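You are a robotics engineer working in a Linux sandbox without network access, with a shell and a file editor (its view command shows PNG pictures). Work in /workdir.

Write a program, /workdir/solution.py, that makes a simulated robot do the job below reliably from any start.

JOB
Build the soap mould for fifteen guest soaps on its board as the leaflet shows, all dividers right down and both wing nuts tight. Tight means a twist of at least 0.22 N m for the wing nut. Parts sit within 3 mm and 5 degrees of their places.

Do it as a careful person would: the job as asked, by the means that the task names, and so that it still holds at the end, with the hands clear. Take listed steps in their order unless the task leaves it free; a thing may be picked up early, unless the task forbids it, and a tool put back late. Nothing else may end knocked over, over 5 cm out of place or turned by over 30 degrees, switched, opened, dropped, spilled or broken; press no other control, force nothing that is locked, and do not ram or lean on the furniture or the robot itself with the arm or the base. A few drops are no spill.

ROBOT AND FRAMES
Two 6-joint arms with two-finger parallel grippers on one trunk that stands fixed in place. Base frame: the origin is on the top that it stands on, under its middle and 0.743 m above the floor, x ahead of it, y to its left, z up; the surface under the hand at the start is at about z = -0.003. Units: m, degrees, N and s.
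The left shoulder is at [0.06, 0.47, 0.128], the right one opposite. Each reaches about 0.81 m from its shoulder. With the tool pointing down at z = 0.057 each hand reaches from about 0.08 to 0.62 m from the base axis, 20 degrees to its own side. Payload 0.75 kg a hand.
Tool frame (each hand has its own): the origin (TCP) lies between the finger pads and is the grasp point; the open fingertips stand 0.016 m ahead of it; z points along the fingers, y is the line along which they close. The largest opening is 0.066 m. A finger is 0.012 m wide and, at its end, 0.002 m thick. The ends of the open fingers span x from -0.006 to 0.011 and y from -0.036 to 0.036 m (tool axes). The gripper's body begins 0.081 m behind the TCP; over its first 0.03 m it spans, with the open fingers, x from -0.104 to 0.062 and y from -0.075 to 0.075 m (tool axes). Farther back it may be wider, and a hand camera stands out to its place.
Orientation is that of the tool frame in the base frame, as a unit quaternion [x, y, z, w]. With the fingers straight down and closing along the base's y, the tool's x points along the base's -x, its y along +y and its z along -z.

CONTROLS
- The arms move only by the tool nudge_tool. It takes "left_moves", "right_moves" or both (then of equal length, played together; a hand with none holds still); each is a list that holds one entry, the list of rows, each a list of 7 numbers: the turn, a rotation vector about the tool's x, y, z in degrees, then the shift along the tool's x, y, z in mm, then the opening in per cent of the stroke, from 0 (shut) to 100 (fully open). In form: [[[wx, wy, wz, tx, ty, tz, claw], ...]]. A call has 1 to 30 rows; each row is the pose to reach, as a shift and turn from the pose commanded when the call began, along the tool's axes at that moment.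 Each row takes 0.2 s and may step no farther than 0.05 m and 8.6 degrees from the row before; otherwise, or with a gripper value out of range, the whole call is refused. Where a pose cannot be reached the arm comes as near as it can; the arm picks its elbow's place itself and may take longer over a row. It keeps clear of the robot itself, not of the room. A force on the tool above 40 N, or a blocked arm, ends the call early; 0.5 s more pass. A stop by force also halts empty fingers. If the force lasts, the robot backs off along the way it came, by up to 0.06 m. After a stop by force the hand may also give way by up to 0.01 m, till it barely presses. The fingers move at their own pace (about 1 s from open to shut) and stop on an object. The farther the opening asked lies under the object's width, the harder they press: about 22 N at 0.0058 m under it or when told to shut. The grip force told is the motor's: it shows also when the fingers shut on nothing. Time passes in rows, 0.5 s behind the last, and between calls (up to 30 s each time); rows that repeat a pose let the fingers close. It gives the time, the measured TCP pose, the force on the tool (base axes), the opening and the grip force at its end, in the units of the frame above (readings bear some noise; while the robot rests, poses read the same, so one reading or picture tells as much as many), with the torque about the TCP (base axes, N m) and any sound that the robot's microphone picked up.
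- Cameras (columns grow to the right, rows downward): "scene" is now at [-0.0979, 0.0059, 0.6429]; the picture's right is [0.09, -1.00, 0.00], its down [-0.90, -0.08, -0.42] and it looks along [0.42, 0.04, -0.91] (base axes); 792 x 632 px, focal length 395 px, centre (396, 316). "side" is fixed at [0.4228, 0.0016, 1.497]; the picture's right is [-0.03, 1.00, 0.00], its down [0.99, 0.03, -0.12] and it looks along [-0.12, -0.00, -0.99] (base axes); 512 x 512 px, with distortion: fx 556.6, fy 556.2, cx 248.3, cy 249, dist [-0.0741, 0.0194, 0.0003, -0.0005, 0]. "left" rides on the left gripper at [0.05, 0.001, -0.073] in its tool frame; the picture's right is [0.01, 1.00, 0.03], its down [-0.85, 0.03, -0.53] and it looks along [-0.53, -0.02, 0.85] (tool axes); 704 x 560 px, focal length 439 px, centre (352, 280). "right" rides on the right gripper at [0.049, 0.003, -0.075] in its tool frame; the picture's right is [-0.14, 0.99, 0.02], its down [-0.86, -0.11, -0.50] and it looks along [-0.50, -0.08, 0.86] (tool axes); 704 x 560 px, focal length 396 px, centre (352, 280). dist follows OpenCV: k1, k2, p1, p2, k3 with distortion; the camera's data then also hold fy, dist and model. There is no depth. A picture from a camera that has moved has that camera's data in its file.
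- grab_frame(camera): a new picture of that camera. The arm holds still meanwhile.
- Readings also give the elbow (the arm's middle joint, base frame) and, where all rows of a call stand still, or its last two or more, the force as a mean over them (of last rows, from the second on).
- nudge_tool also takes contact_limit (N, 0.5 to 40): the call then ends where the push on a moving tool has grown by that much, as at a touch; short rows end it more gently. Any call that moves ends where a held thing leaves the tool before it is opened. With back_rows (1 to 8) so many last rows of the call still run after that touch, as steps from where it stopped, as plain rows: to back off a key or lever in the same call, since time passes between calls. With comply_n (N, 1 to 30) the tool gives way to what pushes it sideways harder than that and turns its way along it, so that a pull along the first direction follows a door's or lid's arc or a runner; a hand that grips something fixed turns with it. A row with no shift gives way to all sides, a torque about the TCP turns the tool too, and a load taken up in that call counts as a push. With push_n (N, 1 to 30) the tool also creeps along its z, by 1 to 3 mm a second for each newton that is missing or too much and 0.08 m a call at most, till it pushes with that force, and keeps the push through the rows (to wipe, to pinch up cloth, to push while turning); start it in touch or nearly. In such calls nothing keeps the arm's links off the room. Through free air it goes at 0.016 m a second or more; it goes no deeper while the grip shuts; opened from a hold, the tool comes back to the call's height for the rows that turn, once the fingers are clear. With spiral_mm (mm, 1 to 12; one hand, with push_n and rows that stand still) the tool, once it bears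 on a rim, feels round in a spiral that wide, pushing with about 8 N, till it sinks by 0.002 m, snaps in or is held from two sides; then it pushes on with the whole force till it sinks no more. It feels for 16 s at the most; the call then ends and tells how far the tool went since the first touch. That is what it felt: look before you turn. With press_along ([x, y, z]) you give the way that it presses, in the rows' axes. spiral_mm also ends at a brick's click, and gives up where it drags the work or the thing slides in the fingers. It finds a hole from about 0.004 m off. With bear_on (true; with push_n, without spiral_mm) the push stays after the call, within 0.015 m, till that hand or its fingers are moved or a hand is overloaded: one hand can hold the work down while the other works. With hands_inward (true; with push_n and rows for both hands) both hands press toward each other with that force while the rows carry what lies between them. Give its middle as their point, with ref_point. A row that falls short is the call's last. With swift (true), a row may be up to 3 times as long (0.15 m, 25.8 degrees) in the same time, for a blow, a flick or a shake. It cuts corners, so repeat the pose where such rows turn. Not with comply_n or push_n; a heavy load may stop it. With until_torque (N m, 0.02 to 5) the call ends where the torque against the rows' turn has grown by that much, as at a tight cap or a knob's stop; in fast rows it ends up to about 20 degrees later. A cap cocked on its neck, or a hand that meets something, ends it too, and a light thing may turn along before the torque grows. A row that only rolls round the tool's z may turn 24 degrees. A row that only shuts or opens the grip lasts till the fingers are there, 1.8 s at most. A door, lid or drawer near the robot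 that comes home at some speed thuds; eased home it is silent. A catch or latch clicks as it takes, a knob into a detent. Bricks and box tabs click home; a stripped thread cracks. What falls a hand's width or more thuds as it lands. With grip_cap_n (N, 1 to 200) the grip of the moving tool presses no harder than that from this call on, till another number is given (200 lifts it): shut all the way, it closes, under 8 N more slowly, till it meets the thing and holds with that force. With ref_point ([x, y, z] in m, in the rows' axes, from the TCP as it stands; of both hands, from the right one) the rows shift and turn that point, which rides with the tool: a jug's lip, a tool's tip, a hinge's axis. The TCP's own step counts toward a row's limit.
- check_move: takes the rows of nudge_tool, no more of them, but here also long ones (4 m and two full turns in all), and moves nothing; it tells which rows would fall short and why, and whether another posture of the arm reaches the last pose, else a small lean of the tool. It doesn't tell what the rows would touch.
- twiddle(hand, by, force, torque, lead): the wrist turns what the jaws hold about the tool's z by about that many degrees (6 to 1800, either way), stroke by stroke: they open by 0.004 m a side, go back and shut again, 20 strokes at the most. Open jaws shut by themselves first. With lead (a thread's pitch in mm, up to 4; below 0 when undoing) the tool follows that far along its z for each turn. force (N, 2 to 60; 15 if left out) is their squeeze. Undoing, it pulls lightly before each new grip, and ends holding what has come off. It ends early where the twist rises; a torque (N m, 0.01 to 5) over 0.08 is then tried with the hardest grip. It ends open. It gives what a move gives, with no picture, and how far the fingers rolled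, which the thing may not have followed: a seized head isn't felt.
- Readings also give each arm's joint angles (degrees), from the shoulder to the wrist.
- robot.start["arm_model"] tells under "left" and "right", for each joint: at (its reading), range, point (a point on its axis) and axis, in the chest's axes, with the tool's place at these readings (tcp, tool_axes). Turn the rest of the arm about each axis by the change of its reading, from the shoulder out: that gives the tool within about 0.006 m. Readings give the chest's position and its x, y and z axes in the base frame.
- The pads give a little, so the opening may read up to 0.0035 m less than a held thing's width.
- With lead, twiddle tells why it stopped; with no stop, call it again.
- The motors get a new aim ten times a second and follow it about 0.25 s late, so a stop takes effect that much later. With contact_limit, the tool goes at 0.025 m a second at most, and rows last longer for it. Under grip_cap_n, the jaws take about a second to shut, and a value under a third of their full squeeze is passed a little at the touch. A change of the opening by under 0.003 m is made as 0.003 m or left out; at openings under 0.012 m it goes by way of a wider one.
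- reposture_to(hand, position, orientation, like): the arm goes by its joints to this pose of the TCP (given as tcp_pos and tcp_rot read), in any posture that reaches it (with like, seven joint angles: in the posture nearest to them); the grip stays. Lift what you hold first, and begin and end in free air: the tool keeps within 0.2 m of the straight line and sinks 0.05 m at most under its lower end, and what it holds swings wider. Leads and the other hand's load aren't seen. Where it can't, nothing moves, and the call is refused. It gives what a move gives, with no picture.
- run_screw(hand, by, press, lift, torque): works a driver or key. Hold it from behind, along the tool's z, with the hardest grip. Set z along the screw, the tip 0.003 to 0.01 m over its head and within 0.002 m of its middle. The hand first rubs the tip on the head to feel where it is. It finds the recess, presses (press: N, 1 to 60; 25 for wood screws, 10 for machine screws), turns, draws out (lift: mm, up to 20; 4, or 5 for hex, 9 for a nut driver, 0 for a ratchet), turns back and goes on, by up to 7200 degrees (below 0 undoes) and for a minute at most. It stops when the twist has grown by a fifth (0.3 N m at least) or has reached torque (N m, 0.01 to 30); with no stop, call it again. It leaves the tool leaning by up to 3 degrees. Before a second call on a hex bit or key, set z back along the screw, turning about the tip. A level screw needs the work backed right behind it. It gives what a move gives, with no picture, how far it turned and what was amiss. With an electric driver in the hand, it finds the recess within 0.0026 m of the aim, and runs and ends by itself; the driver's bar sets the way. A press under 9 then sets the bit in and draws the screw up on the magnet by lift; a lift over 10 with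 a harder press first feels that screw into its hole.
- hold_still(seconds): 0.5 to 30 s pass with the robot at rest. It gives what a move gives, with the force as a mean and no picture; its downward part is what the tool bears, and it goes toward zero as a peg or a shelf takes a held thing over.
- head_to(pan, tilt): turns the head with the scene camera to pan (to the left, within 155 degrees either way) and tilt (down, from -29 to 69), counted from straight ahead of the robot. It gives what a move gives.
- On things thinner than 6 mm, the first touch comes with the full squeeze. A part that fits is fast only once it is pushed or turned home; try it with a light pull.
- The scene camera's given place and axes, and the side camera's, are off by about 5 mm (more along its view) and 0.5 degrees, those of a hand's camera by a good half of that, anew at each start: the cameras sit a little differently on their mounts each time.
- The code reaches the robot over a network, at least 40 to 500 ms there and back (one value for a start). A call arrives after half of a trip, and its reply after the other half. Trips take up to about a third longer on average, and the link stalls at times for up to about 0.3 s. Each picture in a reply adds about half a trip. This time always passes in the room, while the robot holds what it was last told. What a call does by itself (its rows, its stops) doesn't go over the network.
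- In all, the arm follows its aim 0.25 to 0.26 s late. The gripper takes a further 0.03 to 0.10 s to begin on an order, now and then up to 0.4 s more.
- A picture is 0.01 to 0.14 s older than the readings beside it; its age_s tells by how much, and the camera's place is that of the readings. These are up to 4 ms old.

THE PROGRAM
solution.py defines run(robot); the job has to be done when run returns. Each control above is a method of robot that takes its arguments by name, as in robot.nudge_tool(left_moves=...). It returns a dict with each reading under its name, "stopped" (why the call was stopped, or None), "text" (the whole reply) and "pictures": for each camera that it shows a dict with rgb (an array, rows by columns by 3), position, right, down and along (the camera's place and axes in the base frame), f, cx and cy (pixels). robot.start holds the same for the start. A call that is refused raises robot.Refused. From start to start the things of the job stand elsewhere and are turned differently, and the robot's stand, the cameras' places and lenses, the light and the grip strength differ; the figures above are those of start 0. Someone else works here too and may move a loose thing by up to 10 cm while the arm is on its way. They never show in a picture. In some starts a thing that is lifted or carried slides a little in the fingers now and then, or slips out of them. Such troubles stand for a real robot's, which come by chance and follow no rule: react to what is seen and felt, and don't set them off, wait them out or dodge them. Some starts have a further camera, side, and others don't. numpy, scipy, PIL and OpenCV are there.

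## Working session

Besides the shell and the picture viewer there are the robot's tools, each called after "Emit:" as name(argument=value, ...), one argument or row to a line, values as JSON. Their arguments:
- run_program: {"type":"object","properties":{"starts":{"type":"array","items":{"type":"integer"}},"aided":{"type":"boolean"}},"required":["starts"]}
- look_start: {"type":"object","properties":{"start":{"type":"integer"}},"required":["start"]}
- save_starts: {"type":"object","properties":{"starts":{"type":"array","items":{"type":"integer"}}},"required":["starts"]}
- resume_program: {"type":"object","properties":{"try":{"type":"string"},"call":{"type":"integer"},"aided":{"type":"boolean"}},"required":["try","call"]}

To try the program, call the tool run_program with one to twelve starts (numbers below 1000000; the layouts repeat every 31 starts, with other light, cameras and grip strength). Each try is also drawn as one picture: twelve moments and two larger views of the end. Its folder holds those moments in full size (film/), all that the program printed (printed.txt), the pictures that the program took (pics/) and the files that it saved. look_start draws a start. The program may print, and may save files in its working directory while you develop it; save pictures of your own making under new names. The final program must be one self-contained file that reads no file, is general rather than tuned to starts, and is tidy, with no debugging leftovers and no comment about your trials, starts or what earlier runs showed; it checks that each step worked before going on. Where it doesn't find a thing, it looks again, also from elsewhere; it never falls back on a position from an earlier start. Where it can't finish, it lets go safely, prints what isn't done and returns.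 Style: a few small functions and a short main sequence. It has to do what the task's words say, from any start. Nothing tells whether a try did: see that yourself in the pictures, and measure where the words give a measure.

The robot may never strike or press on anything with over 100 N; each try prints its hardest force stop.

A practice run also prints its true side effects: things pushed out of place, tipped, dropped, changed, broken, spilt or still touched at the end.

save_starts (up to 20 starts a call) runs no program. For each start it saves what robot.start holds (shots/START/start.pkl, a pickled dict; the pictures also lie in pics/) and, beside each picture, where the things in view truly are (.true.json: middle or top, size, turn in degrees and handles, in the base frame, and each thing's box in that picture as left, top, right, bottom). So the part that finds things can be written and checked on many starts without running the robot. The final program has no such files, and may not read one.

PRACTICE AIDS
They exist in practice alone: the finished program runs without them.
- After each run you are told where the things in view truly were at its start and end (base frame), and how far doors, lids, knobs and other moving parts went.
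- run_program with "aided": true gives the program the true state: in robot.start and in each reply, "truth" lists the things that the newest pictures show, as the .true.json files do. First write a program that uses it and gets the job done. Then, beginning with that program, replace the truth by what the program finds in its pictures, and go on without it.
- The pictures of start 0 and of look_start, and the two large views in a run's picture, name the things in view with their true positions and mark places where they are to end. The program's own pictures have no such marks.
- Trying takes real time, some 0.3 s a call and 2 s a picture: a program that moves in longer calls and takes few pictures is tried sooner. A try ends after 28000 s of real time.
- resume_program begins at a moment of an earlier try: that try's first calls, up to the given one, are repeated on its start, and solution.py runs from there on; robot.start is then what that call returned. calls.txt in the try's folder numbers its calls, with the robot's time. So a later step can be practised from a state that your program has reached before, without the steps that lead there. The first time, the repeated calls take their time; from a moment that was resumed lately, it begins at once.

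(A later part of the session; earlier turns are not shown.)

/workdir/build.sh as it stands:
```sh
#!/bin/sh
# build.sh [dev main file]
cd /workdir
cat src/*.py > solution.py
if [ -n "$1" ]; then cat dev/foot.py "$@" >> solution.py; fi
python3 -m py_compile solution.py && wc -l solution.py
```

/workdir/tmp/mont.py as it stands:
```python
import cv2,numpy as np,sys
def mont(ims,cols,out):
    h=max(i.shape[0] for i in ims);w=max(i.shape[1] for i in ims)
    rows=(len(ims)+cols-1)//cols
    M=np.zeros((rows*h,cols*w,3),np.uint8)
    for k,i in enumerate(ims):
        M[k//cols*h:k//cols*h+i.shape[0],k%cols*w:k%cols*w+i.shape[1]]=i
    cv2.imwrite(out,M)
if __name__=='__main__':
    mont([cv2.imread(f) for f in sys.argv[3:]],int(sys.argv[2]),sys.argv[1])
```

```bash
cd /workdir && cat src/e_kin.py src/f_arm.py
```

```text
# ---------------------------------------------------------------- the arms

UPPER_ARM, FOREARM, HAND_LENGTH, ELBOW_SET = np.hypot(.3, .06), .3, .1998, np.arctan(.2)
LOWEST, HIGHEST = np.array([-165, -95, 26, -130, 10, -171]) * DEG, np.array([165, 66, 172, 130, 123, 171]) * DEG


def about(axis, angles):
    cross, angles = np.cross(np.eye(3), np.eye(3)[axis]), np.asarray(angles)[..., None, None]
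    return np.eye(3) + np.sin(angles) * cross + (1 - np.cos(angles)) * (cross @ cross)


def forward(shoulder, joints):
    """The tool's pose at these joint angles."""
    swing, lift, elbow, twist, bend, roll = np.moveaxis(joints, -1, 0)
    plane = about(2, swing)
    forearm = plane @ about(1, lift + elbow)
    T = np.zeros(swing.shape + (4, 4)) + np.eye(4)
    T[..., :3, :3] = forearm @ about(2, twist) @ about(1, bend) @ about(2, roll)
    T[..., :3, 3] = (shoulder + UPPER_ARM * (plane @ about(1, lift + ELBOW_SET))[..., 2]
                     + FOREARM * forearm[..., 2] + HAND_LENGTH * T[..., :3, 2])
    return T


def inverse(shoulder, T):
    """The joint angles for a pose; out of reach, the elbow comes out straight."""
    x, y, z = np.moveaxis(T[..., :3, 3] - HAND_LENGTH * T[..., :3, 2] - shoulder, -1, 0)
    fold = np.arccos(np.clip((x * x + y * y + z * z - UPPER_ARM ** 2 - FOREARM ** 2) / (2 * UPPER_ARM * FOREARM), -1, 1))
    swing, elbow = np.arctan2(y, x), fold + ELBOW_SET
    lift = (np.arctan2(np.hypot(x, y), z) - ELBOW_SET
            - np.arctan2(FOREARM * np.sin(fold), UPPER_ARM + FOREARM * np.cos(fold)))
    W = np.swapaxes(about(2, swing) @ about(1, lift + elbow), -1, -2) @ T[..., :3, :3]
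    return np.stack([swing, lift, elbow, np.arctan2(W[..., 1, 2], W[..., 0, 2]),
                     np.arccos(np.clip(W[..., 2, 2], -1, 1)), np.arctan2(W[..., 2, 1], -W[..., 2, 0])], -1)


def wrist_radius(joints):
    lift, elbow = joints[..., 1], joints[..., 2]
    return UPPER_ARM * np.sin(lift + ELBOW_SET) + FOREARM * np.sin(lift + elbow)


def strain(joints):
    """How awkward a posture is; infinite beyond the joints' ranges or with the wrist above the shoulder."""
    margin = np.minimum(joints - LOWEST, HIGHEST - joints) / (np.array([30, 10, 25, 70, 25, 20]) * DEG)
    margin = np.concatenate([margin, (wrist_radius(joints)[..., None] - .1) / .08], axis=-1)
    return np.where(margin.min(-1) > 0, (np.maximum(0, 1 - margin) ** 2).sum(-1), np.inf)


OPEN, EMPTY, MIRROR = 66, 1, np.diag([1., -1, 1, 1])
HOME = np.array([0, -20, 95, 0, 105, 0]) * DEG


def fingers(T, opening):
    return [Body(FINGER, T @ side @ shift(y=opening / 2)) for side in (np.eye(4), MIRROR)]


class Arm:
    """One arm. Its poses and joint angles are true ones: the readings plus what the cameras found amiss."""

    def __init__(self, cell, side):
        self.cell, self.side = cell, side
        self.told_shoulder = self.shoulder = np.array([.06, .47 if side == 'left' else -.47, .128])
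        self.usual_offsets = self.offsets = np.zeros(6)
        self.mount = inv(self.told_pose) @ camera_pose(cell.first[side])
        self.sent, self.sure = None, False  # the joint angles last commanded, and whether they are known exactly
        self.lead = np.zeros(6)  # what the command needs beyond the usual
        self.claw, self.load, self.grip = OPEN, None, None

    def read(self, name):
        return self.cell.reading[f'{self.side}_{name}']

    @property
    def told_pose(self):
        return pose(self.read('tcp_pos'), Rotation.from_quat(self.read('tcp_rot')).as_matrix())

    @property
    def told_joints(self):
        return inverse(self.told_shoulder, self.told_pose)

    @property
    def joints(self):
        return self.told_joints + self.offsets

    @property
    def T(self):
        return forward(self.shoulder, self.joints)

    @property
    def opening(self):
        return self.read('opening') / MM

    @property
    def other(self):
        return next(arm for arm in self.cell.arms if arm is not self)

    def solve(self, T):
        return inverse(self.shoulder, T)

    def bodies(self, joints=None, opening=None):
        """Two fingers, the hand and the forearm."""
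        joints = self.joints if joints is None else joints
        T = forward(self.shoulder, joints)
        forearm = forward(self.shoulder, joints * [1, 1, 1, 0, 0, 0]) @ pose((0, 0, -FOREARM - HAND_LENGTH))
        return fingers(T, self.opening if opening is None else opening) + [Body(HAND, T), Body(LINK, forearm)]

    def room(self, joints):
        """How far the arm and its load would be from everything else."""
        moving = self.bodies(joints)
        if self.load:
            moving.append(Body(self.load.shape, forward(self.shoulder, joints) @ self.grip))
        return self.cell.room(moving, self.other.bodies(), self.load)

    def rows(self, commands, claw):
        """The argument that takes the tool through these commanded joint angles."""
        steps = inv(forward(self.told_shoulder, self.sent)) @ forward(self.told_shoulder, np.array(commands))
        moves = np.c_[rotvec(steps) / DEG, steps[:, :3, 3] / MM, np.full(len(steps), min(claw / OPEN, 1) * 100)]
        return {f'{self.side}_moves': [moves.tolist()]}

    def allowed(self, joints):
        """Whether the robot lets the hand come this near to its own body."""
        if norm(forward(0, joints)[:2, 3]) > .2:
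            return True
        above = np.r_[joints[0], HOME[1:5], joints[5]]
        path = [*np.linspace(self.sent, above, 8)[1:], *np.linspace(above, self.command(joints), 5)[1:]]
        return 'fall short' not in self.cell.robot.check_move(**self.rows(path, 52))['text']

    def send(self, commands, claw=None):
        """Plays commanded joint angles, putting in rows where a step is too long."""
        self.claw, rows = self.claw if claw is None else claw, []
        for before, after in zip([self.sent, *commands], commands):
            poses = forward(self.told_shoulder, np.linspace(before, after, 5))
            step = 4 * max(max(norm(g[:3]) / .04, norm(g[3:]) / (7.5 * DEG)) for g in map(gap, poses, poses[1:]))
            rows += list(np.linspace(before, after, int(step) + 2)[1:])
        for first in range(0, len(rows), 30):
            self.cell.call('nudge_tool', **self.rows(rows[first:first + 30], self.claw))
            self.sent = rows[first:first + 30][-1]
            self.cell.check_hands()

    def command(self, joints, ways=0):
        """The command that brings joints here that move these ways; it is ahead by what gravity and friction take."""
        heights = forward(0, joints + 1e-4 * np.eye(7, 6))[:, 2] @ [0, 0, -.12, 1]
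        lever = (heights[6] - heights[:6]) / 1e-4 * (1 + (1200 * self.load.shape.size.prod() if self.load else 0))
        gravity = [0, .16, -.16, 0, 0, 0] - lever * [0, 3.1, .7, 5.4, 3.1, 0]
        friction = [.15, .19, .42, .17, .2, .18] + abs(lever) * [0, 1.8, .1, 0, 0, 0]
        return joints - self.offsets + self.lead + (gravity + ways * friction) * DEG

    def drive(self, path, claw=None):
        """Goes through these joint angles."""
        commands = [self.sent]
        for start, end in zip([self.joints, *path], path):
            ways = np.sign((end - start).round(5))
            first = self.command(start, ways)
            commands += [first] * int(abs(first - commands[-1]).max() > .5 * DEG) + [self.command(end, ways)]
        self.send(commands[1:] + commands[-1:] * 2, claw)

    def dither(self, goal, chosen=1):
        """Shakes the chosen joints less and less about their goal, so that friction lets them rest there."""
        self.send([self.command(goal + share * chosen * .2 * DEG, np.clip(share, -1, 1) * chosen)
                   for share in (3, -3, 2.2, -1.5, 1, -.7, .4, -.2, 0, 0)])
        self.lead = self.lead + .4 * np.clip(goal - self.joints, -.5 * DEG, .5 * DEG)

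    def line(self, goal, step=.02, **options):
        """Takes the tool straight to a pose."""
        start = self.T
        count = int(norm(gap(start, goal) * [1, 1, 1, .15, .15, .15]) / step) + 1
        self.drive([self.solve(blend(start, goal, (k + 1) / count)) for k in range(count)], **options)

    def creep(self, goal):
        """Takes the tool to a pose, the last of the way in small steps, and no farther than to a firm touch."""
        start = self.T
        way = max(norm(gap(start, goal)[:3]) / MM, 6)
        self.line(blend(start, goal, 1 - 6 / way), .004)
        free = self.read('force')[2]
        for left in (4, 2, 0):
            self.line(blend(start, goal, 1 - left / way))
            if self.read('force')[2] > min(free + 10, 20):
                self.drive([self.joints])
                break

    def route(self, goal):
        """Joint angles on a free way to the goal: direct, in an arch, or by way of the rest posture."""
        start, routes, best = self.joints, [], (0, None)
        for first, last in ((0, 0), (8, 8), (0, 20), (20, 0), (20, 20), (35, 35)):
            routes.append([start, start - [0, first * DEG, 0, 0, 0, 0], goal - [0, last * DEG, 0, 0, 0, 0], goal])
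        routes += [[*r[:2], np.r_[start[0], HOME[1:5], start[5]], np.r_[goal[0], HOME[1:5], goal[5]], *r[2:]] for r in routes]
        for stations in routes:
            if wrist_radius(np.array(stations)).min() < .06:
                continue
            path = np.vstack([np.linspace(a, b, int(np.ceil(norm((b - a) * [1, 1, 1, .5, .5, .4]) / (3.5 * DEG))) + 1)[1:]
                              for a, b in zip(stations, stations[1:])])
            widening = 2 * MM * np.arange(-1, len(path) - 1)
            wanted = np.minimum(self.room(start) + widening, self.room(goal) + widening[::-1]).clip(max=20 * MM)
            least = (wanted - 4 * MM).clip(max=4 * MM)
            freedom = np.min((list(map(self.room, path)) - least) / (wanted - least), initial=1)
            best = max(best, (freedom, path), key=lambda pair: pair[0])
            if freedom >= 1:
                break
        if best[1] is None:
            raise Trouble(f'the {self.side} arm has no free way')
        return best[1]

    def travel(self, goal, claw=None):
        path, self.lead = self.route(goal), np.zeros(6)
        self.drive(path if len(path) else [goal], claw)

    def park(self):
        """Goes to the rest posture; if the command is in doubt, it is set anew there."""
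        self.offsets = self.usual_offsets
        if self.sent is not None and abs(self.joints - HOME).max() > 8 * DEG:
            self.travel(HOME)
        if not self.sure:
            T, signs = forward(self.told_shoulder, HOME), [-1, 1, 1, -1, 1, -1] if self.side == 'left' else 1
            self.cell.call('reposture_to', hand=self.side, position=T[:3, 3].tolist(),
                           orientation=Rotation.from_matrix(T[:3, :3]).as_quat().tolist(),
                           like=np.insert(HOME * signs / DEG, 2, 0).tolist())
            self.sent, self.sure = HOME, True

    def set_claw(self, claw):
        self.send([self.sent] * 4, claw)

    def view(self):
        return View(self.cell.picture(self.side), self.T @ self.mount)

    def seen_at(self, view):
        """Takes over the pose that a fit has found for this hand's camera."""
        self.offsets = self.solve(view.T @ inv(self.mount)) - self.told_joints


class Cell:
    """The robot, and what it knows of the things on the table."""

    def __init__(self, robot):
        self.robot, self.reading, self.first = robot, robot.start, robot.start['pictures']
        self.arms = [Arm(self, side) for side in ('left', 'right')]
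        self.table, self.board = 0, None
        self.mould, self.loose, self.fixtures = [], [], []
        self.letdowns = []  # parts that were not there on a close look
        self.setbacks, self.chance = 0, np.random.default_rng(0)

    def call(self, control, **arguments):
        try:
            self.reading = getattr(self.robot, control)(**arguments)
        except self.robot.Refused as refusal:
            raise Trouble(f'a move was refused: {refusal}')
        for arm in self.arms:
            if arm.load and arm.opening > EMPTY:
                arm.load.T = arm.T @ arm.grip

    def check_hands(self):
        """Makes sure that the last move ran to its end and that nothing has slipped out of the fingers."""
        emptied = [arm for arm in self.arms if arm.load and arm.opening <= EMPTY]
        for arm in emptied:
            arm.load = None
        if self.reading['stopped'] or 'out of reach' in self.reading['text']:
            for arm in self.arms:
                arm.sent, arm.sure = arm.command(arm.joints), False
            raise Trouble(self.reading['stopped'] or 'a pose was out of reach')
        if emptied:
            raise Trouble('the part has slipped out of the fingers')

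    def whim(self, count):
        """Chance costs, so that what has failed is tried again in another way."""
        return self.chance.random(count) * min(self.setbacks, 4) / 2

    def nearest(self, point):
        return min(self.arms, key=lambda arm: norm(arm.shoulder - point))

    def picture(self, camera):
        return self.robot.grab_frame(camera=camera)['pictures'][camera]

    def overview(self, pan=0):
        self.call('head_to', pan=pan, tilt=64)
        picture = self.picture('scene')
        return View(picture, camera_pose(picture))

    def things(self, *apart):
        return [body for body in self.mould + self.loose + self.fixtures if body not in apart]

    def hands(self):
        return [body for arm in self.arms for body in arm.bodies()]

    def room(self, bodies, extra=(), apart=None):
        """How far these bodies are from the table and the things, apart from one."""
        return min(min(body.points[:, 2].min() for body in bodies) - self.table,
                   clearance(bodies, [*self.things(apart), *extra]))
```

```bash
cd /workdir && cat src/g_look.py src/c_parts.py; cat dev/foot.py dev/m0.py dev/res.py
```

```text
# ---------------------------------------------------------------- looking

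WORK_MIDDLE, WORK_RADIUS = np.array([.25, 0, 0]), .68
STOCK = {LONG_WALL: 2, BAR: 2, END_WALL: 2, LONG_DIVIDER: 2, SHORT_DIVIDER: 4, NUT: 2}


def viewpoints(arm, target, distances, elevations, rolls=(0, 180), aims=(17,)):
    """Postures that show the target aim degrees off the tool's axis, each with its azimuth, elevation and distance."""
    choices = np.array(list(product(range(0, 360, 15), elevations, distances, rolls, aims)), float)
    azimuth, elevation, _, roll, aim = choices.T * DEG
    sight = about(2, azimuth) @ about(1, np.pi / 2 + elevation) @ about(2, roll)
    T = np.tile(np.eye(4), (len(choices), 1, 1))
    T[:, :3, :3] = sight @ about(1, aim)
    T[:, :3, 3] = target - sight[..., 2] * choices[:, 2:3] - T[:, :3, :3] @ arm.mount[:3, 3]
    joints = arm.solve(T)
    reached = np.isfinite(strain(joints)) & (norm((T[:, :3, 3] - arm.shoulder)[:, :2], axis=1) > .18)
    return joints[reached], choices[reached, :3].T


def find_fixtures(cell, view):
    """Finds the board, which gives the table's height, then the leaflet and the rack with its dividers."""
    poses, _ = Clues(view, []).guesses(BOARD, shift(z=BOARD_HEIGHT), WORK_MIDDLE, .4)
    if not len(poses):
        return False
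    board = Body(BOARD, poses[0] @ turn(z=0 if poses[0, 1, 0] > 0 else 180))
    if fit([view], [board], [Group([board], board.T, spread(5, 5, 8, 0, 0, 2))], (), (6, 3, 2))[0][0] < .6:
        return False
    cell.board, cell.mould, cell.table = board, [board], board.T[2, 3] - BOARD_HEIGHT * MM
    upright = [pose((0, 0, cell.table))]
    cell.fixtures = [Body(MAST, upright[0])] + [Body(shape, pose([*arm.shoulder[:2], cell.table]))
                                                for shape in (FOOT_PLATE, PEDESTAL) for arm in cell.arms]
    leaflet, share = Clues(view, cell.things()).find(LEAFLET, upright, board.middle + [.35, 0, 0], .25)
    cell.fixtures += [leaflet] * bool(share > .3)
    rack, share = Clues(view, cell.things()).find(FULL_RACK, upright, WORK_MIDDLE, WORK_RADIUS, tries=12)
    if share < .45:
        return False
    cell.fixtures.append(Body(RACK, rack.T))
    cell.loose = [Body(shape, rack.T @ shift(0, y, RACK_FLOOR)) for shape, y in RACK_SLOTS]
    return True


def rests(cell, shape, fallen=False):
    """The ways in which a part stands on the table, or lies there once it has fallen."""
    rolls = (0, 90, 117) if shape is NUT else (0, 90, 180, 270) if fallen else (0,)
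    if shape.size[1] < 5 * MM:
        rolls = (90,) * fallen
    return [pose((0, 0, cell.table - apply(turn(x=roll), shape.points)[:, 2].min()), turn(x=roll)) for roll in rolls]


def missing(cell, shape):
    return sum(body.shape is shape for body in cell.things()) < STOCK[shape]


def take_stock(cell, view, shape, ways, near=WORK_MIDDLE, radius=WORK_RADIUS):
    """Adds the parts of a shape that this view shows resting in one of these ways, unless they are known or have proved false."""
    ghosts = [a for a in cell.letdowns if sum(norm(a.middle - b.middle) < .02 for b in cell.letdowns) > 1]
    while ways and missing(cell, shape):
        body, share = Clues(view, cell.things() + cell.hands() + ghosts).find(shape, ways, near, radius)
        if len(ways) > 1 and cell.setbacks or share < .75: note('find', share, body and body.middle / MM, body and body.T[:3, 2])
        if share < .75:
            break
        cell.loose.append(body)


def survey(cell):
    """Finds everything on the table with the head's camera."""
    for pan in (0, -15, 15, -30, 30):
        view = cell.overview(pan)
        if find_fixtures(cell, view):
            break
    else:
        raise Trouble('the board or the rack is not to be seen')
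    for shape in STOCK:
        take_stock(cell, view, shape, rests(cell, shape))


def search(cell, shape):
    """Looks for parts that have gone astray: with the head, then with the hands, beginning where one was last missed."""
    ways = rests(cell, shape, fallen=True)
    for pan in (0, 40, -40):
        if missing(cell, shape):
            for arm in cell.arms:
                arm.park()
            take_stock(cell, cell.overview(pan), shape, ways)
    spots = np.array(list(product((.14, .27, .4), np.linspace(-.6, .6, 9), [cell.table])))
    for spot in spots[np.argsort(norm(spots - ([cell.board] + cell.letdowns)[-1].middle, axis=1))]:
        arm = cell.nearest(spot)
        postures, _ = viewpoints(arm, spot, (.3, .34), (70, 85))
        if missing(cell, shape) and len(postures):
            arm.other.park()
            take_stock(cell, go_and_see(arm, postures, strain(postures)), shape, ways, spot, .15)


def fit_mount(arm, views):
    """Finds how the camera sits on the hand from the outline of the fingers, which all its pictures share."""
    light = tones(np.max([view.rgb for view in views], axis=0))[..., 0]
    view, pair = copy(views[0]), fingers(np.eye(4), arm.opening)
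    view.T = arm.mount
    dark = light < np.median(light[outline(view, pair)]) + .7
    group = Group([view], arm.mount, spread(2, 2, 3, .15, .15, .15))
    view.rgb = cv2.GaussianBlur(np.float32(np.where(dark[..., None], [30] * 3, [150] * 3)), (0, 0), 1)
    fit([view], pair, [group], (), (30, 16, 8))
    view.rgb = np.mean([view.rgb for view in views], axis=0)
    fit([view], pair, [group], (), (4, 2))
    arm.mount = view.T


def fit_offsets(arm, views, readings):
    """Finds the errors of the joints' readings and of the shoulder's place that explain where the camera was."""
    def misses(errors):
        cameras = forward(arm.told_shoulder + errors[6:], np.array(readings) + errors[:6]) @ arm.mount
        gaps = [gap(T, view.T) / spread(1, 1, 1.5, .15, .15, .15) for T, view in zip(cameras, views)]
        return np.r_[np.ravel(gaps), errors[:6] / (3 * DEG), errors[6:] / (10 * MM)]
    errors = least_squares(misses, np.zeros(9), loss='soft_l1', f_scale=2).x
    arm.usual_offsets = arm.offsets = errors[:6]
    arm.shoulder = arm.told_shoulder + errors[6:]


def calibrate(arm):
    """Looks at the board from postures far apart to learn where the hand truly is."""
    board, views, readings = arm.cell.board, [], []
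    arm.other.park()
    postures, _ = viewpoints(arm, board.T[:3, 3], (.26, .32, .38), (40, 55, 70, 85), (0, 90, 180, 270))
    tips = forward(arm.shoulder, postures)[:, :3, 3]
    postures = postures[(strain(postures) < .15) & (tips[:, 2] > .16) & (tips[:, 0] < board.T[0, 3] + .08) & (tips[:, 0] > .16)]
    novelty = 1 / (1 + norm(postures - np.median(postures, axis=0), axis=1)) + 99
    for _ in range(14):
        joints = postures[novelty.argmax()]
        novelty = np.minimum(novelty, norm((postures - joints) * [1, 1, 1, .5, 1, .3], axis=1))
        if arm.room(joints) < AMPLE:
            continue
        arm.travel(joints)
        view = arm.view()
        for T in Clues(view, []).guesses(BOARD, board.T, board.T[:3, 3], .09)[0][:1]:
            view.T = board.T @ turn(z=0 if T[1, 0] > 0 else 180) @ inv(T) @ view.T
        share, count = fit([view], [board], [Group([view], board.T, spread(10, 10, 20, 4, 4, 3))], arm.bodies()[:2], (28, 18, 10, 5, 2))
        if share[0] > .7 and count[0] > 150:
            views.append(view)
            readings.append(arm.told_joints)
            fit_offsets(arm, views, readings)
        if len(views) == 7:
            break
    if len(views) < 3:
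        raise Trouble(f'the {arm.side} camera does not make out the board')
    fit_mount(arm, views)
    fit_offsets(arm, views, readings)


def levelled(cell, T):
    """A nut's pose without its lean: a lying one may rest on a wing, but the fingers have to close level."""
    rest = max(rests(cell, NUT), key=lambda rest: rest[2, :3] @ T[2, :3])
    R, pads = T[:3, :3] @ rest[:3, :3].T, shift(z=12)
    return pose((T @ pads)[:3, 3], about(2, np.arctan2(R[1, 0] - R[0, 1], R[0, 0] + R[1, 1])) @ rest[:3, :3]) @ inv(pads)


def best_fit(arm, view, part, poses):
    """Fits a loose part to a close view, starting from each of these poses. Tells whether it is there."""
    reach, outcomes = max(4, round(3 * MM / view.pixel(part.middle))), [(0, None)]
    for trial in (Body(part.shape, T) for T in poses):
        groups = [Group([trial], pose(trial.middle), spread(3, 3, 2, .3, .3, 4 if part.shape is NUT else 1.5))]
        groups += [Group([trial], trial.T, spread(0, 0, 0, .5, 0, 4))] * (part.shape is NUT)
        share, count = fit([view], [trial], groups, arm.cell.things(part) + arm.bodies()[:2], (reach, 4, 2))
        outcomes.append((share[0] * (count[0] > 15) - 2 * norm(trial.middle - part.middle), trial.T))
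    share, T = max(outcomes, key=lambda outcome: outcome[0])
    if share < .75: note('best_fit', share)
    best_fit.dbg = share, T
    if share > .6:
        part.T = levelled(arm.cell, T) if part.shape is NUT else T
    return share > .6


def nearby(part, flip):
    """Poses round about a part's own, with the part turned end for end by flip degrees."""
    level = pose(part.middle, about(2, np.arctan2(part.T[1, 0], part.T[0, 0])))
    shifts = np.array([shift(x, y) for x in np.arange(-32, 33, 2) for y in np.arange(-12, 13, 1.5)])
    turns = np.array([turn(z=k * 1.5 * MM / part.shape.radius / DEG) for k in range(-3, 4)])
    return (level @ shifts[:, None] @ turns @ inv(level) @ part.T @ turn(z=flip)).reshape(-1, 4, 4)


def relocate(arm, view, part):
    """Finds a loose part again close to where it was, and which way round it is. Tells whether it is there."""
    clues = Clues(view, arm.bodies()[:2])
    if part.shape is NUT:
        ways = rests(arm.cell, NUT)
        guesses = [clues.guesses(NUT, rest, part.middle, .025)[0] for rest in (*ways, ways[1] @ turn(z=16), ways[1] @ turn(z=-16))]
        return best_fit(arm, view, part, [poses[k] for poses in guesses for k in unlike(NUT, poses, 4)])
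    poses = [clues.rank(part.shape, nearby(part, flip), 1.5 * MM / view.pixel(part.middle))[0][0] for flip in (0, 180)]
    return best_fit(arm, view, part, [T @ turn(z=flip) for T in poses for flip in (0, 180)])


def go_and_see(arm, postures, costs):
    """Takes a picture from the cheapest of these postures that is free."""
    for k in np.argsort(costs + arm.cell.whim(len(costs)))[:150]:
        if arm.room(postures[k]) > 20 * MM:
            arm.travel(postures[k], None if arm.load else OPEN)
            return arm.view()
    raise Trouble(f'the {arm.side} hand has no place to look from')


def inspect(arm, part):
    """Looks at a loose part from close by and from its side. Tells whether it is there."""
    distance = .17 + part.shape.size[0] / 4
    postures, (azimuth, elevation, distance) = viewpoints(arm, part.middle, (distance, distance + .04), (55, 70, 85))
    tips = forward(arm.shoulder, postures)[:, :3, 3]
    lengthwise = abs(np.cos(azimuth * DEG) * part.T[0, 0] + np.sin(azimuth * DEG) * part.T[1, 0])
    costs = (strain(postures) + lengthwise * (part.shape is not NUT) + elevation / 60 + 10 * distance
             + 9 * (tips[:, 0] > max(.42, part.middle[0])))
    return relocate(arm, go_and_see(arm, postures, costs), part)


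def pick_out(cell, place):
    """A loose part for this place, found afresh from close by."""
    goal = (cell.board.T @ place.poses[0])[:3, 3]
    for _ in range(4):
        search(cell, place.shape)
        parts = [body for body in cell.loose if body.shape is place.shape]
        if not parts:
            break
        part = min(parts, key=lambda body: norm(body.middle - goal) + .15 * (body.tries - body.T[2, 2]))
        arm = cell.nearest(part.middle)
        arm.other.park()
        arm.offsets = arm.usual_offsets
        if inspect(arm, part):
            return part
        note('LETDOWN', part.middle / MM)
        cell.loose.remove(part)
        cell.letdowns.append(part)
        cell.setbacks += 1
    cell.letdowns.clear()
    raise Trouble(f'no {place.name} is to be found')


CROSSINGS, LANES, STUDS, STUD_TOP, BOARD_HEIGHT = (-64.5, -21.5, 21.5, 64.5), (-19.5, 19.5), (-127, 127), 73, 17
BOARD = Shape([(PLANK, box(-154.3, 154.3, -87.3, 87.3, -16.2, -.5)), (MAT, box(-106, 106, -57, 57, -.02, 0))]
              + [(STEEL, rod(x, y, 3, 0, 21)) for x in (-70, 70) for y in (-67, 67)]
              + [(STEEL, rod(x, 0, 3, 0, STUD_TOP)) for x in STUDS]
              + [(UNSEEN, box(s * 154, s * 178, -13, 13, -17, -2)) for s in (-1, 1)])
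LONG_WALL = Shape([(WOOD, box(-142, 142, -9, 4, 0, 45))]
                  + [(WOOD, box(a, b, 4, 9, 0, 45)) for a, b in lands(142, (-112, 112), 13)]
                  + [(HOLE, rod(x, -1, 3.5, 45, 45.02, 14)) for x in (-70, 70)])
END_WALL = Shape([(WOOD, box(-61.5, 61.5, -6, 6, 0, 45))] + [(HOLE, box(x - 2, x + 2, 2, 6.02, -.02, 45.02)) for x in LANES])
LONG_DIVIDER = Shape([(PLATE, box(-109.5, 109.5, -1.5, 1.5, 0, 25.5))]
                     + [(PLATE, box(a, b, -1.5, 1.5, 25.5, 52)) for a, b in lands(109.5, CROSSINGS, 4)])
SHORT_DIVIDER = Shape([(PLATE, box(-56.5, 56.5, -1.5, 1.5, 26.5, 52))]
                      + [(PLATE, box(a, b, -1.5, 1.5, 0, 26.5)) for a, b in lands(56.5, LANES, 4)])
BAR = Shape([(DARK_WOOD, box(-86, 86, -12, 12, 9, 21)), (HOLE, rod(0, 0, 3.8, 21, 21.02, 14))]
            + [(DARK_WOOD, box(s * 77, s * 86, -12, 12, 0, 9)) for s in (-1, 1)])
WING = [(6, 1), (14, 6.6), (18, 13), (17.3, 19), (14.2, 20.7), (9.5, 19.4), (6, 10.5)]
NUT = Shape([(STEEL, rod(0, 0, 6.5, 0, 10.3, 14)), (BLACK, rod(0, 0, 3.1, -.02, 10.32, 12))]
            + [(STEEL, slab(np.multiply(WING, (s, 1)), 1.2)) for s in (-1, 1)])
WALLS, DIVIDERS = (LONG_WALL, END_WALL), (LONG_DIVIDER, SHORT_DIVIDER)
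RACK_BLOCK, RACK_FLOOR = (PLANK, box(-50, 50, -109, 109, 0, 18)), 4
RACK_SLOTS = list(zip([LONG_DIVIDER] * 2 + [SHORT_DIVIDER] * 4, range(90, -91, -36)))
RACK = Shape([RACK_BLOCK])
FULL_RACK = Shape([(STEEL, RACK_BLOCK[1])] + [(PLATE, box(-.5, .5, -.5, .5, 0, 1) * shape.size / MM + [0, y, RACK_FLOOR])
                                              for shape, y in RACK_SLOTS])
LEAFLET = Shape([(PLATE, np.r_[box(-210, 210, 0, 1, 1, 1), box(-210, 210, 191, 192, 264, 264)][::2])])
FOOT_PLATE = Shape([(UNSEEN, box(-200, 108, -112, 112, 0, 7))])
PEDESTAL = Shape([(UNSEEN, rod(0, 0, 75, 0, 85)), (UNSEEN, rod(0, 0, 58, 85, 150))])
MAST = Shape([(UNSEEN, rod(0, 0, 55, 0, 40)), (UNSEEN, np.r_[rod(0, 0, 35, 0, 0), rod(-60, 0, 35, 400, 400)][::2])])
FINGER = Shape([(BLACK, np.r_[box(-1.2, 8.9, 0, 1.6, 17.2, 17.2), box(-19.6, 19, 5, 24.3, -34, -34)][::2]),
                (UNSEEN, np.r_[box(-19.6, 19, 4, 20, -33, -33)[::2], box(-28, 28, 0, 23, -58, -80)])])
HAND = Shape([(UNSEEN, box(-24, 22, -75, 75, -106, -80)), (UNSEEN, box(22, 62, -13, 13, -100, -80)),
              (UNSEEN, box(-106, 20, -24, 24, -150, -97)), (UNSEEN, rod(0, 0, 44, -228, -135, 8))])
LINK = Shape([(UNSEEN, rod(0, 0, 38, 0, 300, 6))])



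# ---- dev
import pickle, time, traceback
np.set_printoptions(precision=2, suppress=True, linewidth=220)
NOTES = open('notes.txt', 'w', buffering=1)
def fmt(x):
    if isinstance(x, (list, tuple, np.ndarray)): return '[' + ' '.join(map(fmt, x)) + ']'
    if isinstance(x, (float, np.floating)): return ('%.2f' % x if abs(x) < 1 else '%.1f' % x).replace('0.', '.', int(abs(x) < 1))
    return str(x)
def note(*a): print('%d:' % LOG.n, *map(fmt, a), file=NOTES)
def sh(g): return np.r_[g[:3] / MM, g[3:] / DEG].round(2)
class Log:
    def __init__(s, robot):
        s.r = robot; s.start = robot.start; s.Refused = robot.Refused; s.log = []; s.n = 0; s.truth = robot.start.get('truth')
        s.add('start', {}, robot.start)
    def add(s, name, kw, r):
        d = dict(r); d['pictures'] = {k: {a: b for a, b in v.items() if a != 'rgb'} for k, v in r['pictures'].items()}
        s.log.append(dict(name=name, kw=kw, r=d))
    def __getattr__(s, name):
        def f(**kw):
            for e in s.log[::-1]:
                if e['name'] != 'grab_frame': break
                e['after'] = state()
            r = getattr(s.r, name)(**kw); s.add(name, kw, r); s.n += 1
            if name == 'grab_frame': s.truth = r.get('truth'); s.log[-1]['state'] = state()
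            if r.get('stopped'): note('STOPPED', r['stopped'])
            return r
        return f
SHAPES = {k: v for k, v in list(globals().items()) if isinstance(v, Shape)}
def name_of(b): return next(k for k, v in SHAPES.items() if v is b.shape)
def state():
    c = CELL
    d = dict(table=c.table, **{k: [(name_of(b), b.T.copy()) for b in getattr(c, k)] for k in ('mould', 'loose', 'fixtures')})
    d['arms'] = [{k: (c.loose.index(v) if v in c.loose else None) if k == 'load' else copy(v) for k, v in vars(a).items() if k != 'cell'} for a in c.arms]
    return d
_init = Cell.__init__
def init(self, robot):
    global CELL
    CELL = self; _init(self, robot)
Cell.__init__ = init
_drive = Arm.drive
def drive(self, path, *a, **k):
    b = self.told_joints
    _drive(self, path, *a, **k)
    LOG.log[-1]['drive'] = dict(side=self.side, before=b, path=np.array(path) - self.offsets, sent=self.sent, after=self.told_joints, k=k)
Arm.drive = drive
_run = globals().get('run')
def run(robot):
    global LOG
    LOG = Log(robot); t = time.time()
    try: globals().get('main', _run)(LOG)
    except Exception: note(traceback.format_exc()[-500:]); print(traceback.format_exc().splitlines()[-1])
    finally:
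        LOG.log[-1]['end'] = state(); note('wall', round(time.time() - t), 'cpu', round(time.process_time()), 'clock', CELL.reading['clock'])
        pickle.dump(LOG.log, open('log.pkl', 'wb'))
def resume(robot):
    import base64, zlib
    first, last, st, n = pickle.loads(zlib.decompress(base64.b64decode(STATE)))
    robot.start = first; robot.n = n; robot.log = [dict(name='start', r=first)] + [dict(name='none', r=dict(last, pictures={}))] * n
    c = Cell(robot); c.first = {k: dict(v, rgb=np.zeros((560, 704, 3), np.uint8)) for k, v in c.first.items()}; c.reading = last; c.table = st['table']
    for k in ('mould', 'loose', 'fixtures'): setattr(c, k, [Body(SHAPES[a], T) for a, T in st[k]])
    c.board = c.mould[0]
    for a, d in zip(c.arms, st['arms']):
        vars(a).update(d); a.load = None if d['load'] is None else c.loose[d['load']]
    return c

"""res.py run_start n : writes dev/state.py for resuming after call n (a grab_frame)"""
import sys,glob,pickle,base64,zlib
a=sys.argv[1];n=int(sys.argv[2])
d=glob.glob('/workdir/runs/%03d_start%s'%(int(a.split('_')[0]),a.split('_')[1]))[0];log=pickle.load(open(d+'/log.pkl','rb'))
last=next(e['r'] for e in log[n::-1] if 'left_tcp_pos' in e['r'])
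st=log[n].get('after' if len(sys.argv)>3 else 'state')
open('/workdir/dev/state.py','w').write('STATE = %r\n'%base64.b64encode(zlib.compress(pickle.dumps((log[0]['r'],last,st,n)))))
```

```bash
cd /workdir && cat src/a_geo.py src/b_shape.py; cat dev/sub.py; cat dev/np.py; cat dev/p1.py
```

```text
"""Builds the soap mould: long walls, end walls, dividers, clamp bars, wing nuts.

Every thing has a model made of convex solids. The models' edges are fitted to the pictures, which
places the things and the hands' cameras far better than the arms' readings do.
"""
from collections import namedtuple
from contextlib import suppress
from copy import copy
from itertools import product

import cv2
import numpy as np
from numpy.linalg import inv, norm
from scipy.optimize import least_squares
from scipy.spatial import ConvexHull
from scipy.spatial.transform import Rotation

MM = 1e-3
DEG = np.pi / 180


class Trouble(Exception):
    """A step did not come out as it should."""


# ---------------------------------------------------------------- poses (4 x 4 matrices)

def rotation(vector):
    return cv2.Rodrigues(np.asarray(vector, float))[0]


def rotvec(R):
    return Rotation.from_matrix(R[..., :3, :3]).as_rotvec()


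def pose(position=(0, 0, 0), R=np.eye(3)):
    T = np.eye(4)
    T[:3, :3], T[:3, 3] = R[:3, :3], position
    return T


def shift(x=0, y=0, z=0):
    """A shift by millimetres."""
    return pose(np.array([x, y, z]) * MM)


def turn(x=0, y=0, z=0):
    """A turn by a rotation vector in degrees."""
    return pose(R=rotation(np.array([x, y, z]) * DEG))


def motion(step):
    return pose(step[:3], rotation(step[3:]))


def apply(T, points):
    return points @ T[:3, :3].T + T[:3, 3]


def gap(A, B):
    """Shift and turn that lead from pose A to pose B, in the outer axes."""
    return np.r_[B[:3, 3] - A[:3, 3], rotvec(B[:3, :3] @ A[:3, :3].T)]


def blend(A, B, share):
    step = gap(A, B) * share
    return pose(A[:3, 3] + step[:3], rotation(step[3:]) @ A[:3, :3])


def spread(x, y, z, rx, ry, rz):
    """How far a pose may be off, from millimetres and degrees."""
    return np.array([x * MM, y * MM, z * MM, rx * DEG, ry * DEG, rz * DEG])


def unit(vectors):
    return vectors / np.maximum(norm(vectors, axis=-1, keepdims=True), 1e-12)


# ---------------------------------------------------------------- models of the things

# Colours against the table's: log brightness, red over blue, green over both.
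TABLE, WOOD, PLANK, DARK_WOOD = (0, 0, 0), (.15, .85, .07), (0, .95, .06), (-.25, 1.05, .08)
MAT, PLATE, HOLE = (.4, .32, -.12), (.4, .35, 0), (-1, .85, .07)
BLACK, STEEL, UNSEEN = (-1.6, .2, 0), (np.nan, np.nan, np.nan), (-9, 0, 0)
AMPLE = 30 * MM


def box(x0, x1, y0, y1, z0, z1):
    return np.array(list(product((x0, x1), (y0, y1), (z0, z1))), float)


def rod(x, y, radius, z0, z1, sides=10):
    angles = np.arange(sides) * 2 * np.pi / sides
    return np.array([(x + radius * np.cos(a), y + radius * np.sin(a), z) for a in angles for z in (z0, z1)])


def slab(outline, half):
    return np.array([(x, y, z) for x, z in outline for y in (-half, half)], float)


def lands(half, middles, width):
    """The stretches that are left between slots."""
    ends = [-half] + [m + s * width / 2 for m in middles for s in (-1, 1)] + [half]
    return list(zip(ends[::2], ends[1::2]))


def hull(corners):
    """The face planes and the edges of a convex solid."""
    planes = ConvexHull(corners).equations
    planes = planes[np.unique(planes.round(5) + 0., axis=0, return_index=True)[1]]
    touch = (abs(corners @ planes[:, :3].T + planes[:, 3]) < 1e-7).astype(int)
    return planes, corners[np.argwhere(np.triu(touch @ touch.T >= 2, 1))]


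class Shape:
    """Convex solids, given as (colour, corners in mm), with sample points on their edges."""

    def __init__(self, solids):
        self.colours = np.array([colour for colour, _ in solids], float)
        self.corners = [corners * MM for _, corners in solids]
        low, high = np.vstack(self.corners).min(0), np.vstack(self.corners).max(0)
        self.size, self.middle, self.radius = high - low, (high + low) / 2, norm(high - low) / 2
        self.planes, edges = zip(*map(hull, self.corners))
        samples = []
        for colour, own_edges in zip(self.colours, edges):
            for a, b in own_edges:
                count = int(2.5 * np.sqrt(max(0, norm(b - a) / MM - .8)))
                samples += [(a + (b - a) * k / (count + 1), unit(b - a), colour) for k in range(1, count + 1)]
        samples = np.swapaxes(samples, 0, 1)
        self.points, self.ways, self.paints = samples[:, ~self.seam(*samples)]
        self.feelers = np.vstack([self.points, [corners.mean(0) for corners in self.corners]])

    def seam(self, points, ways, paints):
        """Which edge points lie where solids of one colour join without showing an edge."""
        first = unit(np.cross(ways, [.31, .57, .76]))
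        ring = points + .01 * MM * np.array([np.cos(a) * first + np.sin(a) * np.cross(ways, first) for a in np.arange(32) * np.pi / 16])
        inside = np.any([((ring @ planes[:, :3].T + planes[:, 3]).max(2) < 0) & (paints == colour).all(1)
                         for planes, colour in zip(self.planes, self.colours)], axis=0)
        return np.isin(inside.sum(0), (16, 32))

    def distance(self, points):
        """How near the nearest of the points comes, up to AMPLE; below zero if it lies inside."""
        points = points[(abs(points - self.middle) - self.size / 2).max(1) < AMPLE]
        if not len(points):
            return AMPLE
        return min(AMPLE, *((points @ p[:, :3].T + p[:, 3]).max(1).min() for p in self.planes))


class Body:
    def __init__(self, shape, T):
        self.shape, self.T, self.tries = shape, T, 0

    @property
    def middle(self):
        return apply(self.T, self.shape.middle)

    @property
    def points(self):
        return apply(self.T, self.shape.points)


def clearance(bodies, others):
    """The least distance between two lists of bodies, up to AMPLE."""
    least, middles = AMPLE, np.array([other.middle for other in others]).reshape(-1, 3)
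    for body in bodies:
        for other, apart in zip(others, norm(middles - body.middle, axis=1)):
            if apart < body.shape.radius + other.shape.radius + least:
                T = inv(other.T) @ body.T
                least = min(least, other.shape.distance(apply(T, body.shape.feelers)),
                            body.shape.distance(apply(inv(T), other.shape.feelers)))
    return least


def entry(planes, eye, rays):
    """Where rays from one eye enter a convex solid; infinite if they miss. Also the face."""
    slope = rays @ planes[:, :3].T
    slope[slope == 0] = 1e-12
    reach = -(planes[:, :3] @ eye + planes[:, 3]) / slope
    near = np.where(slope < 0, reach, -np.inf)
    depth = near.max(1)
    hit = (depth > 0) & (depth < np.where(slope > 0, reach, np.inf).min(1))
    return np.where(hit, depth, np.inf), near.argmax(1)


def trace(view, bodies, pixels):
    """What the model shows at these pixels: depth, colour and the surface's normal."""
    rays = view.rays(pixels)
    depth, colour = np.full(len(rays), 9.), np.zeros((len(rays), 3))
    normal = np.tile([0., 0, 1], (len(rays), 1))
    for body in bodies:
        eye, R = apply(inv(body.T), view.T[:3, 3]), body.T[:3, :3]
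        for corners, planes, paint in zip(body.shape.corners, body.shape.planes, body.shape.colours):
            spots, far = view.project(apply(body.T, corners))
            if far.max() < 0:
                continue
            low, high = (spots.min(0), spots.max(0)) if far.min() > MM else (-np.inf, np.inf)
            some = np.flatnonzero(((pixels >= low) & (pixels <= high)).all(1))
            reach, face = entry(planes, eye, rays[some] @ R)
            first = reach < depth[some]
            some = some[first]
            depth[some], colour[some], normal[some] = reach[first], paint, planes[face[first], :3] @ R.T
    return depth, colour, normal


def sub(f,a,b,n=1):
    f='/workdir/src/'+f+'.py' if '/' not in f else f
    s=open(f).read();assert s.count(a)>=1,(f,a);open(f,'w').write(s.replace(a,b) if n==0 else s.replace(a,b,n))
def fun(f,name,new):
    """replace top-level def/class"""
    import re
    f='/workdir/src/'+f+'.py';s=open(f).read()
    m=re.search(r'^(def|class) %s\b.*?(?=^\S|\Z)'%name,s,re.S|re.M);assert m,name
    open(f,'w').write(s[:m.start()]+(new.strip('\n')+'\n\n\n' if new else '')+s[m.end():])
def meth(f,name,new):
    import re
    f='/workdir/src/'+f+'.py';s=open(f).read()
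    m=re.search(r'^    def %s\b.*?\n\n(?=    \S|\n|\S|\Z)'%name,s,re.S|re.M);assert m,name
    open(f,'w').write(s[:m.start()]+(new.strip('\n')+'\n\n' if new else '')+s[m.end():])
"""np.py runs: nut pinches"""
from eng import *
L=[]
for a in sys.argv[1:]:
    d=glob.glob('/workdir/runs/%03d_start%s'%(int(a.split('_')[0]),a.split('_')[1]))[0];log=getlog(d)
    for n in range(5,len(log)-3):
        e=log[n]
        if e['name']!='nudge_tool': continue
        s=next(iter(e['kw']))[:-6];p=next(x for x in log[n-1::-1] if 'left_opening' in x['r'])
        if e['kw'][s+'_moves'][0][-1][6]>0 or p['r'][s+'_opening']<.045: continue
        m=max(k for k in range(n) if 'after' in log[k]);c=restore(log,m,'after');arm=c.arms[s=='right'];c.reading=e['r']
        nut=min(c.loose,key=lambda b:norm(b.middle-arm.T[:3,3]),default=None)
        if not nut or nut.shape is not NUT or arm.T[2,3]>.05 or abs(arm.T[:3,1]@nut.T[:3,0])<.95: continue
        tr=min((t for t in log[m]['r']['truth'] if t['name']=='wing nut'),key=lambda t:norm(t['centre']-nut.middle))
        w=apply(inv(arm.T)@nut.T,np.array([0,0,15*MM]))/MM;u=arm.T[:3,:3].T@nut.T[:3,2];L.append((round(arm.opening,1),int(log[n+1]['r'].get(s+'_opening',1)>.03),round(w[0],1),round(w[2],1),round(np.arctan2(u[0],-u[2])/DEG)))
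print('; '.join(' '.join(map(str,x)) for x in sorted(L)))
from eng import *
from multiprocessing import Pool
Arm.allowed=lambda s,j: norm(forward(0,j)[:2,3])>.14
BO=pickle.load(open('/workdir/tmp/boards2.pkl','rb'))
def world(i):
    r=pickle.load(open(f'/workdir/shots/{i}/start.pkl','rb'));c=Cell(Fake(r))
    B=BO[i];B=B@turn(z=0 if B[1,0]>0 else 180)
    seen={}
    for f in glob.glob(f'/workdir/shots/{i}/pics/*.true.json'):
        for t in json.load(open(f))['things']: seen[(t['name'],tuple(np.round(t['centre'],3)))]=t
    c.table=min(t['centre'][2] for t in seen.values() if t['name']=='long wall')-.0225
    c.board=Body(BOARD,pose([*B[:2,3],c.table+.017],about(2,np.arctan2(B[1,0],B[0,0]))));c.mould=[c.board]
    c.fixtures=[Body(MAST,pose((0,0,c.table)))]+[Body(PEDESTAL,pose([*a.shoulder[:2],c.table])) for a in c.arms]
    for t in seen.values():
        if t['name'] in SP:
            s=SP[t['name']];c.loose.append(Body(s,pose(t['centre'])@turn(z=t['yaw']+(90 if s is BAR else 180))@turn(x=90 if s is NUT and t.get('tilt',90)>45 else 0)@pose(-s.middle)))
        if t['name']=='leaflet': c.fixtures.append(Body(LEAFLET,pose(t['centre'])@turn(z=t['yaw'])@pose(-LEAFLET.middle)))
        if 'jar' in t['name']: c.fixtures.append(Body(Shape([(UNSEEN,rod(0,0,38,-56,57))]),pose(t['centre'])))
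    D=[b for b in c.loose if b.shape in (LONG_DIVIDER,SHORT_DIVIDER)]
    c.fixtures.append(Body(RACK,pose([*np.mean([b.middle for b in D],0)[:2],c.table],D[0].T)))
    return c
def gs(T):
    t=T@TIP;return '%d/%d%s'%(round(t[0,3]/MM),round(np.arcsin(t[0,2])/DEG),'' if abs(t[1,1])>.5 and t[2,2]<0 else 'E')
def job(i):
    c=world(i);L=[];t0=time.time()
    for j,p in enumerate(PLACES[:12]):
        g=c.board.T@p.poses[0]
        part=min([b for b in c.loose if b.shape is p.shape],key=lambda b:norm(b.middle-g[:3,3]))
        try:
            if j not in eval(os.environ.get("K","range(12)")): raise KeyError
            st=plan(c,part,p);L.append('>'.join(a.side[0].upper()+gs(T) for a,T,w,_ in st)+('(%.0f)'%plan.cost)*int(plan.cost>2.5))
        except KeyError: pass
        except Trouble: L.append('NONE')
        c.loose.remove(part);part.T=g;c.mould.append(part)
    return '%d: '%i+' '.join(L)+' t%d'%(time.time()-t0)
if __name__=='__main__':
    for l in Pool(2).imap(job,[int(a) for a in sys.argv[1:]] or range(31)): print(l,flush=True)
```

```bash
cd /workdir/dev && ../build.sh dev/m0.py && cat eng.py | head -50 && ls ../runs | tr '\n' ' ' | tail -c 900; python3 np.py 30_31 30_32 30_34 30_35 30_36 30_37
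```

```text
1686 solution.py
import sys,glob,pickle,json,time,os
sys.path.insert(0,'/workdir/tmp')
from mont import mont
if os.path.exists('/workdir/tmp/m.png'): os.remove('/workdir/tmp/m.png')
for f in sorted(glob.glob('/workdir/src/*.py')): exec(compile(open(f).read(),f,'exec'))
np.set_printoptions(precision=2,suppress=True,linewidth=200)
def load(run):
    log=pickle.load(open(run+'/log.pkl','rb'))
    files=[f for f in sorted(glob.glob(run+'/pics/*.png'),key=lambda f:int(f.split('/')[-1].split('_')[0])) if '/000_' not in f]
    V=[];last=log[0]['r'];i=0
    for n,e in enumerate(log[1:]):
        if 'clock' in e['r']: last=e['r']
        for c,p in e['r']['pictures'].items():
            v=dict(p);v['cam']=c;v['file']=files[i];i+=1;assert c in v['file']
            v['last']=last;v['n']=n+1
            v['rgb']=cv2.imread(v['file'])[...,::-1];v['truth']=e['r'].get('truth');V.append(v)
    return log,V
def draw(view,bodies,others=(),crop=None,s=2,gam=1):
    e=Edges(view,bodies,others);e.search(3);_,b=e.match(np.zeros(len(e.points)),1.5)
    x0,y0,x1,y1=crop or (0,0,*view.rgb.shape[1::-1])
    im=cv2.resize((255*(view.rgb[y0:y1,x0:x1,::-1]/255)**gam).astype(np.uint8),None,fx=s,fy=s,interpolation=cv2.INTER_CUBIC)
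    for p,k in zip(e.pixels,b):
        cv2.circle(im,tuple(np.round((((p-[x0,y0]+.5)*s-.5)*8)).astype(int).tolist()),8 if s>1.5 else 5,(0,255,0) if k>.2 else (0,0,255),-1,cv2.LINE_AA,3)
    return im
def sh(g): return np.r_[g[:3]/MM,g[3:]/DEG].round(2)
from scipy.spatial import cKDTree
def refine(make,par,items,reaches=(6,4,3,2,2),sig=1.,hide=None):
    """items: list of (view, [poses of the body], groups maker, others)"""
    names=list(par);p=np.array([par[k] for k in names],float);p0=p.copy()
    for reach in reaches:
        S=make(**dict(zip(names,p)));dS=[(make(**dict(zip(names,p+1e-4*e))).points-S.points)/1e-4 for e in np.eye(len(p))]
        tree=cKDTree(S.points);rows=[]
        groups=[]
        for it in items: groups+=[g for g in it[3] if g not in groups]
        sets=[];Js=[]
        for view,mine,rest,_,others in items:
            for b in mine: b.shape=S
            e=Edges(view,mine+rest,others);e.search(reach)
            Jp=np.zeros((len(e.points),len(p)))
            for k,b in enumerate(mine):
                m=e.owner==k;idx=tree.query(apply(inv(b.T),e.points[m]))[1]
                for j,d in enumerate(dS): Jp[m,j]=((view.project(e.points[m]+1e-3*d[idx]@b.T[:3,:3].T)[0]-e.pixels[m])*e.across[m]).sum(1)/1e-3*sig
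            sets.append(e);Js.append(np.c_[Jp,e.slopes(mine+rest,groups)])
        J=np.vstack(Js);worth=np.concatenate([e.worth for e in sets]);step=np.zeros(J.shape[1])
        tot=np.r_[(p-p0)/sig,np.concatenate([getattr(g,'tot',np.zeros(6)) for g in groups])]
        for width in np.geomspace(reach,.7,10):
            found,belief=np.hstack([e.match(s@step,width) for e,s in zip(sets,Js)])
            W=J.T*(belief*worth/max(.5,width/2)**2);H=W@J+np.eye(len(step));step=np.linalg.solve(H,W@found-tot)
        p+=step[:len(p)]*sig
        for g,s in zip(groups,step[len(p):].reshape(-1,6)): g.move(s);g.tot=getattr(g,'tot',0)+s
003_start9 004_start9 005_start0 006_start1 006_start25 006_start3 007_start0 007_start9 008_start12 008_start13 008_start16 008_start2 008_start21 008_start26 008_start28 008_start3 008_start30 008_start4 008_start8 008_start9 009_start0 009_start1 009_start2 010_start0 010_start1 011_start0 011_start4 012_start4 013_start0 013_start2 013_start4 013_start9 014_start0 014_start2 015_start0 015_start2 015_start9 016_start2 017_start0 018_start0 019_start0 020_start11 020_start18 020_start23 020_start7 021_start0 022_start0 023_start0 024_start0 025_start0 026_start0 027_start0 028_start0 029_start0 030_start31 030_start32 030_start33 030_start34 030_start35 030_start36 030_start37 030_start38 031_start33 30.4 1 10.0 15.0 75; 32.6 1 0.7 4.0 0; 33.0 0 6.1 10.4 45; 33.3 1 0.4 14.6 -60; 33.3 1 5.4 12.7 45; 33.4 0 5.1 11.0 45; 33.4 0 5.1 13.4 45; 33.4 1 6.0 10.9 45; 33.5 0 5.3 11.3 45; 33.5 0 5.9 11.2 45; 33.5 1 4.9 12.4 45; 33.6 0 5.4 12.0 45; 33.6 0 5.8 11.7 45; 33.8 1 -1.3 5.3 0; 33.8 1 6.2 11.7 45; 34.2 1 -0.1 4.5 0; 34.3 1 -0.1 12.4 -60; 34.5 1 -1.3 4.8 0; 34.5 1 -1.2 5.1 0; 34.5 1 0.2 5.1 0; 34.5 1 0.8 4.9 0; 34.5 1 1.6 13.6 -50; 34.5 1 4.9 9.0 45;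 34.5 1 5.5 11.9 45; 34.5 1 7.9 13.2 105; 34.6 1 -1.3 3.5 0; 34.6 1 -1.0 14.3 -75; 34.6 1 -0.5 6.5 0; 34.6 1 -0.4 12.3 -75; 34.6 1 -0.0 6.3 0; 34.6 1 0.1 5.4 0; 34.6 1 0.2 5.2 0; 34.6 1 0.2 6.2 0; 34.6 1 2.1 16.1 -105; 34.6 1 2.2 14.4 -130; 34.6 1 2.6 13.2 -60; 34.6 1 2.6 14.4 -60; 34.6 1 3.1 13.6 -130; 34.6 1 3.5 9.5 15; 34.6 1 4.1 8.7 30; 34.6 1 4.2 9.4 -45; 34.6 1 6.0 12.2 105; 34.6 1 6.6 13.4 105
```

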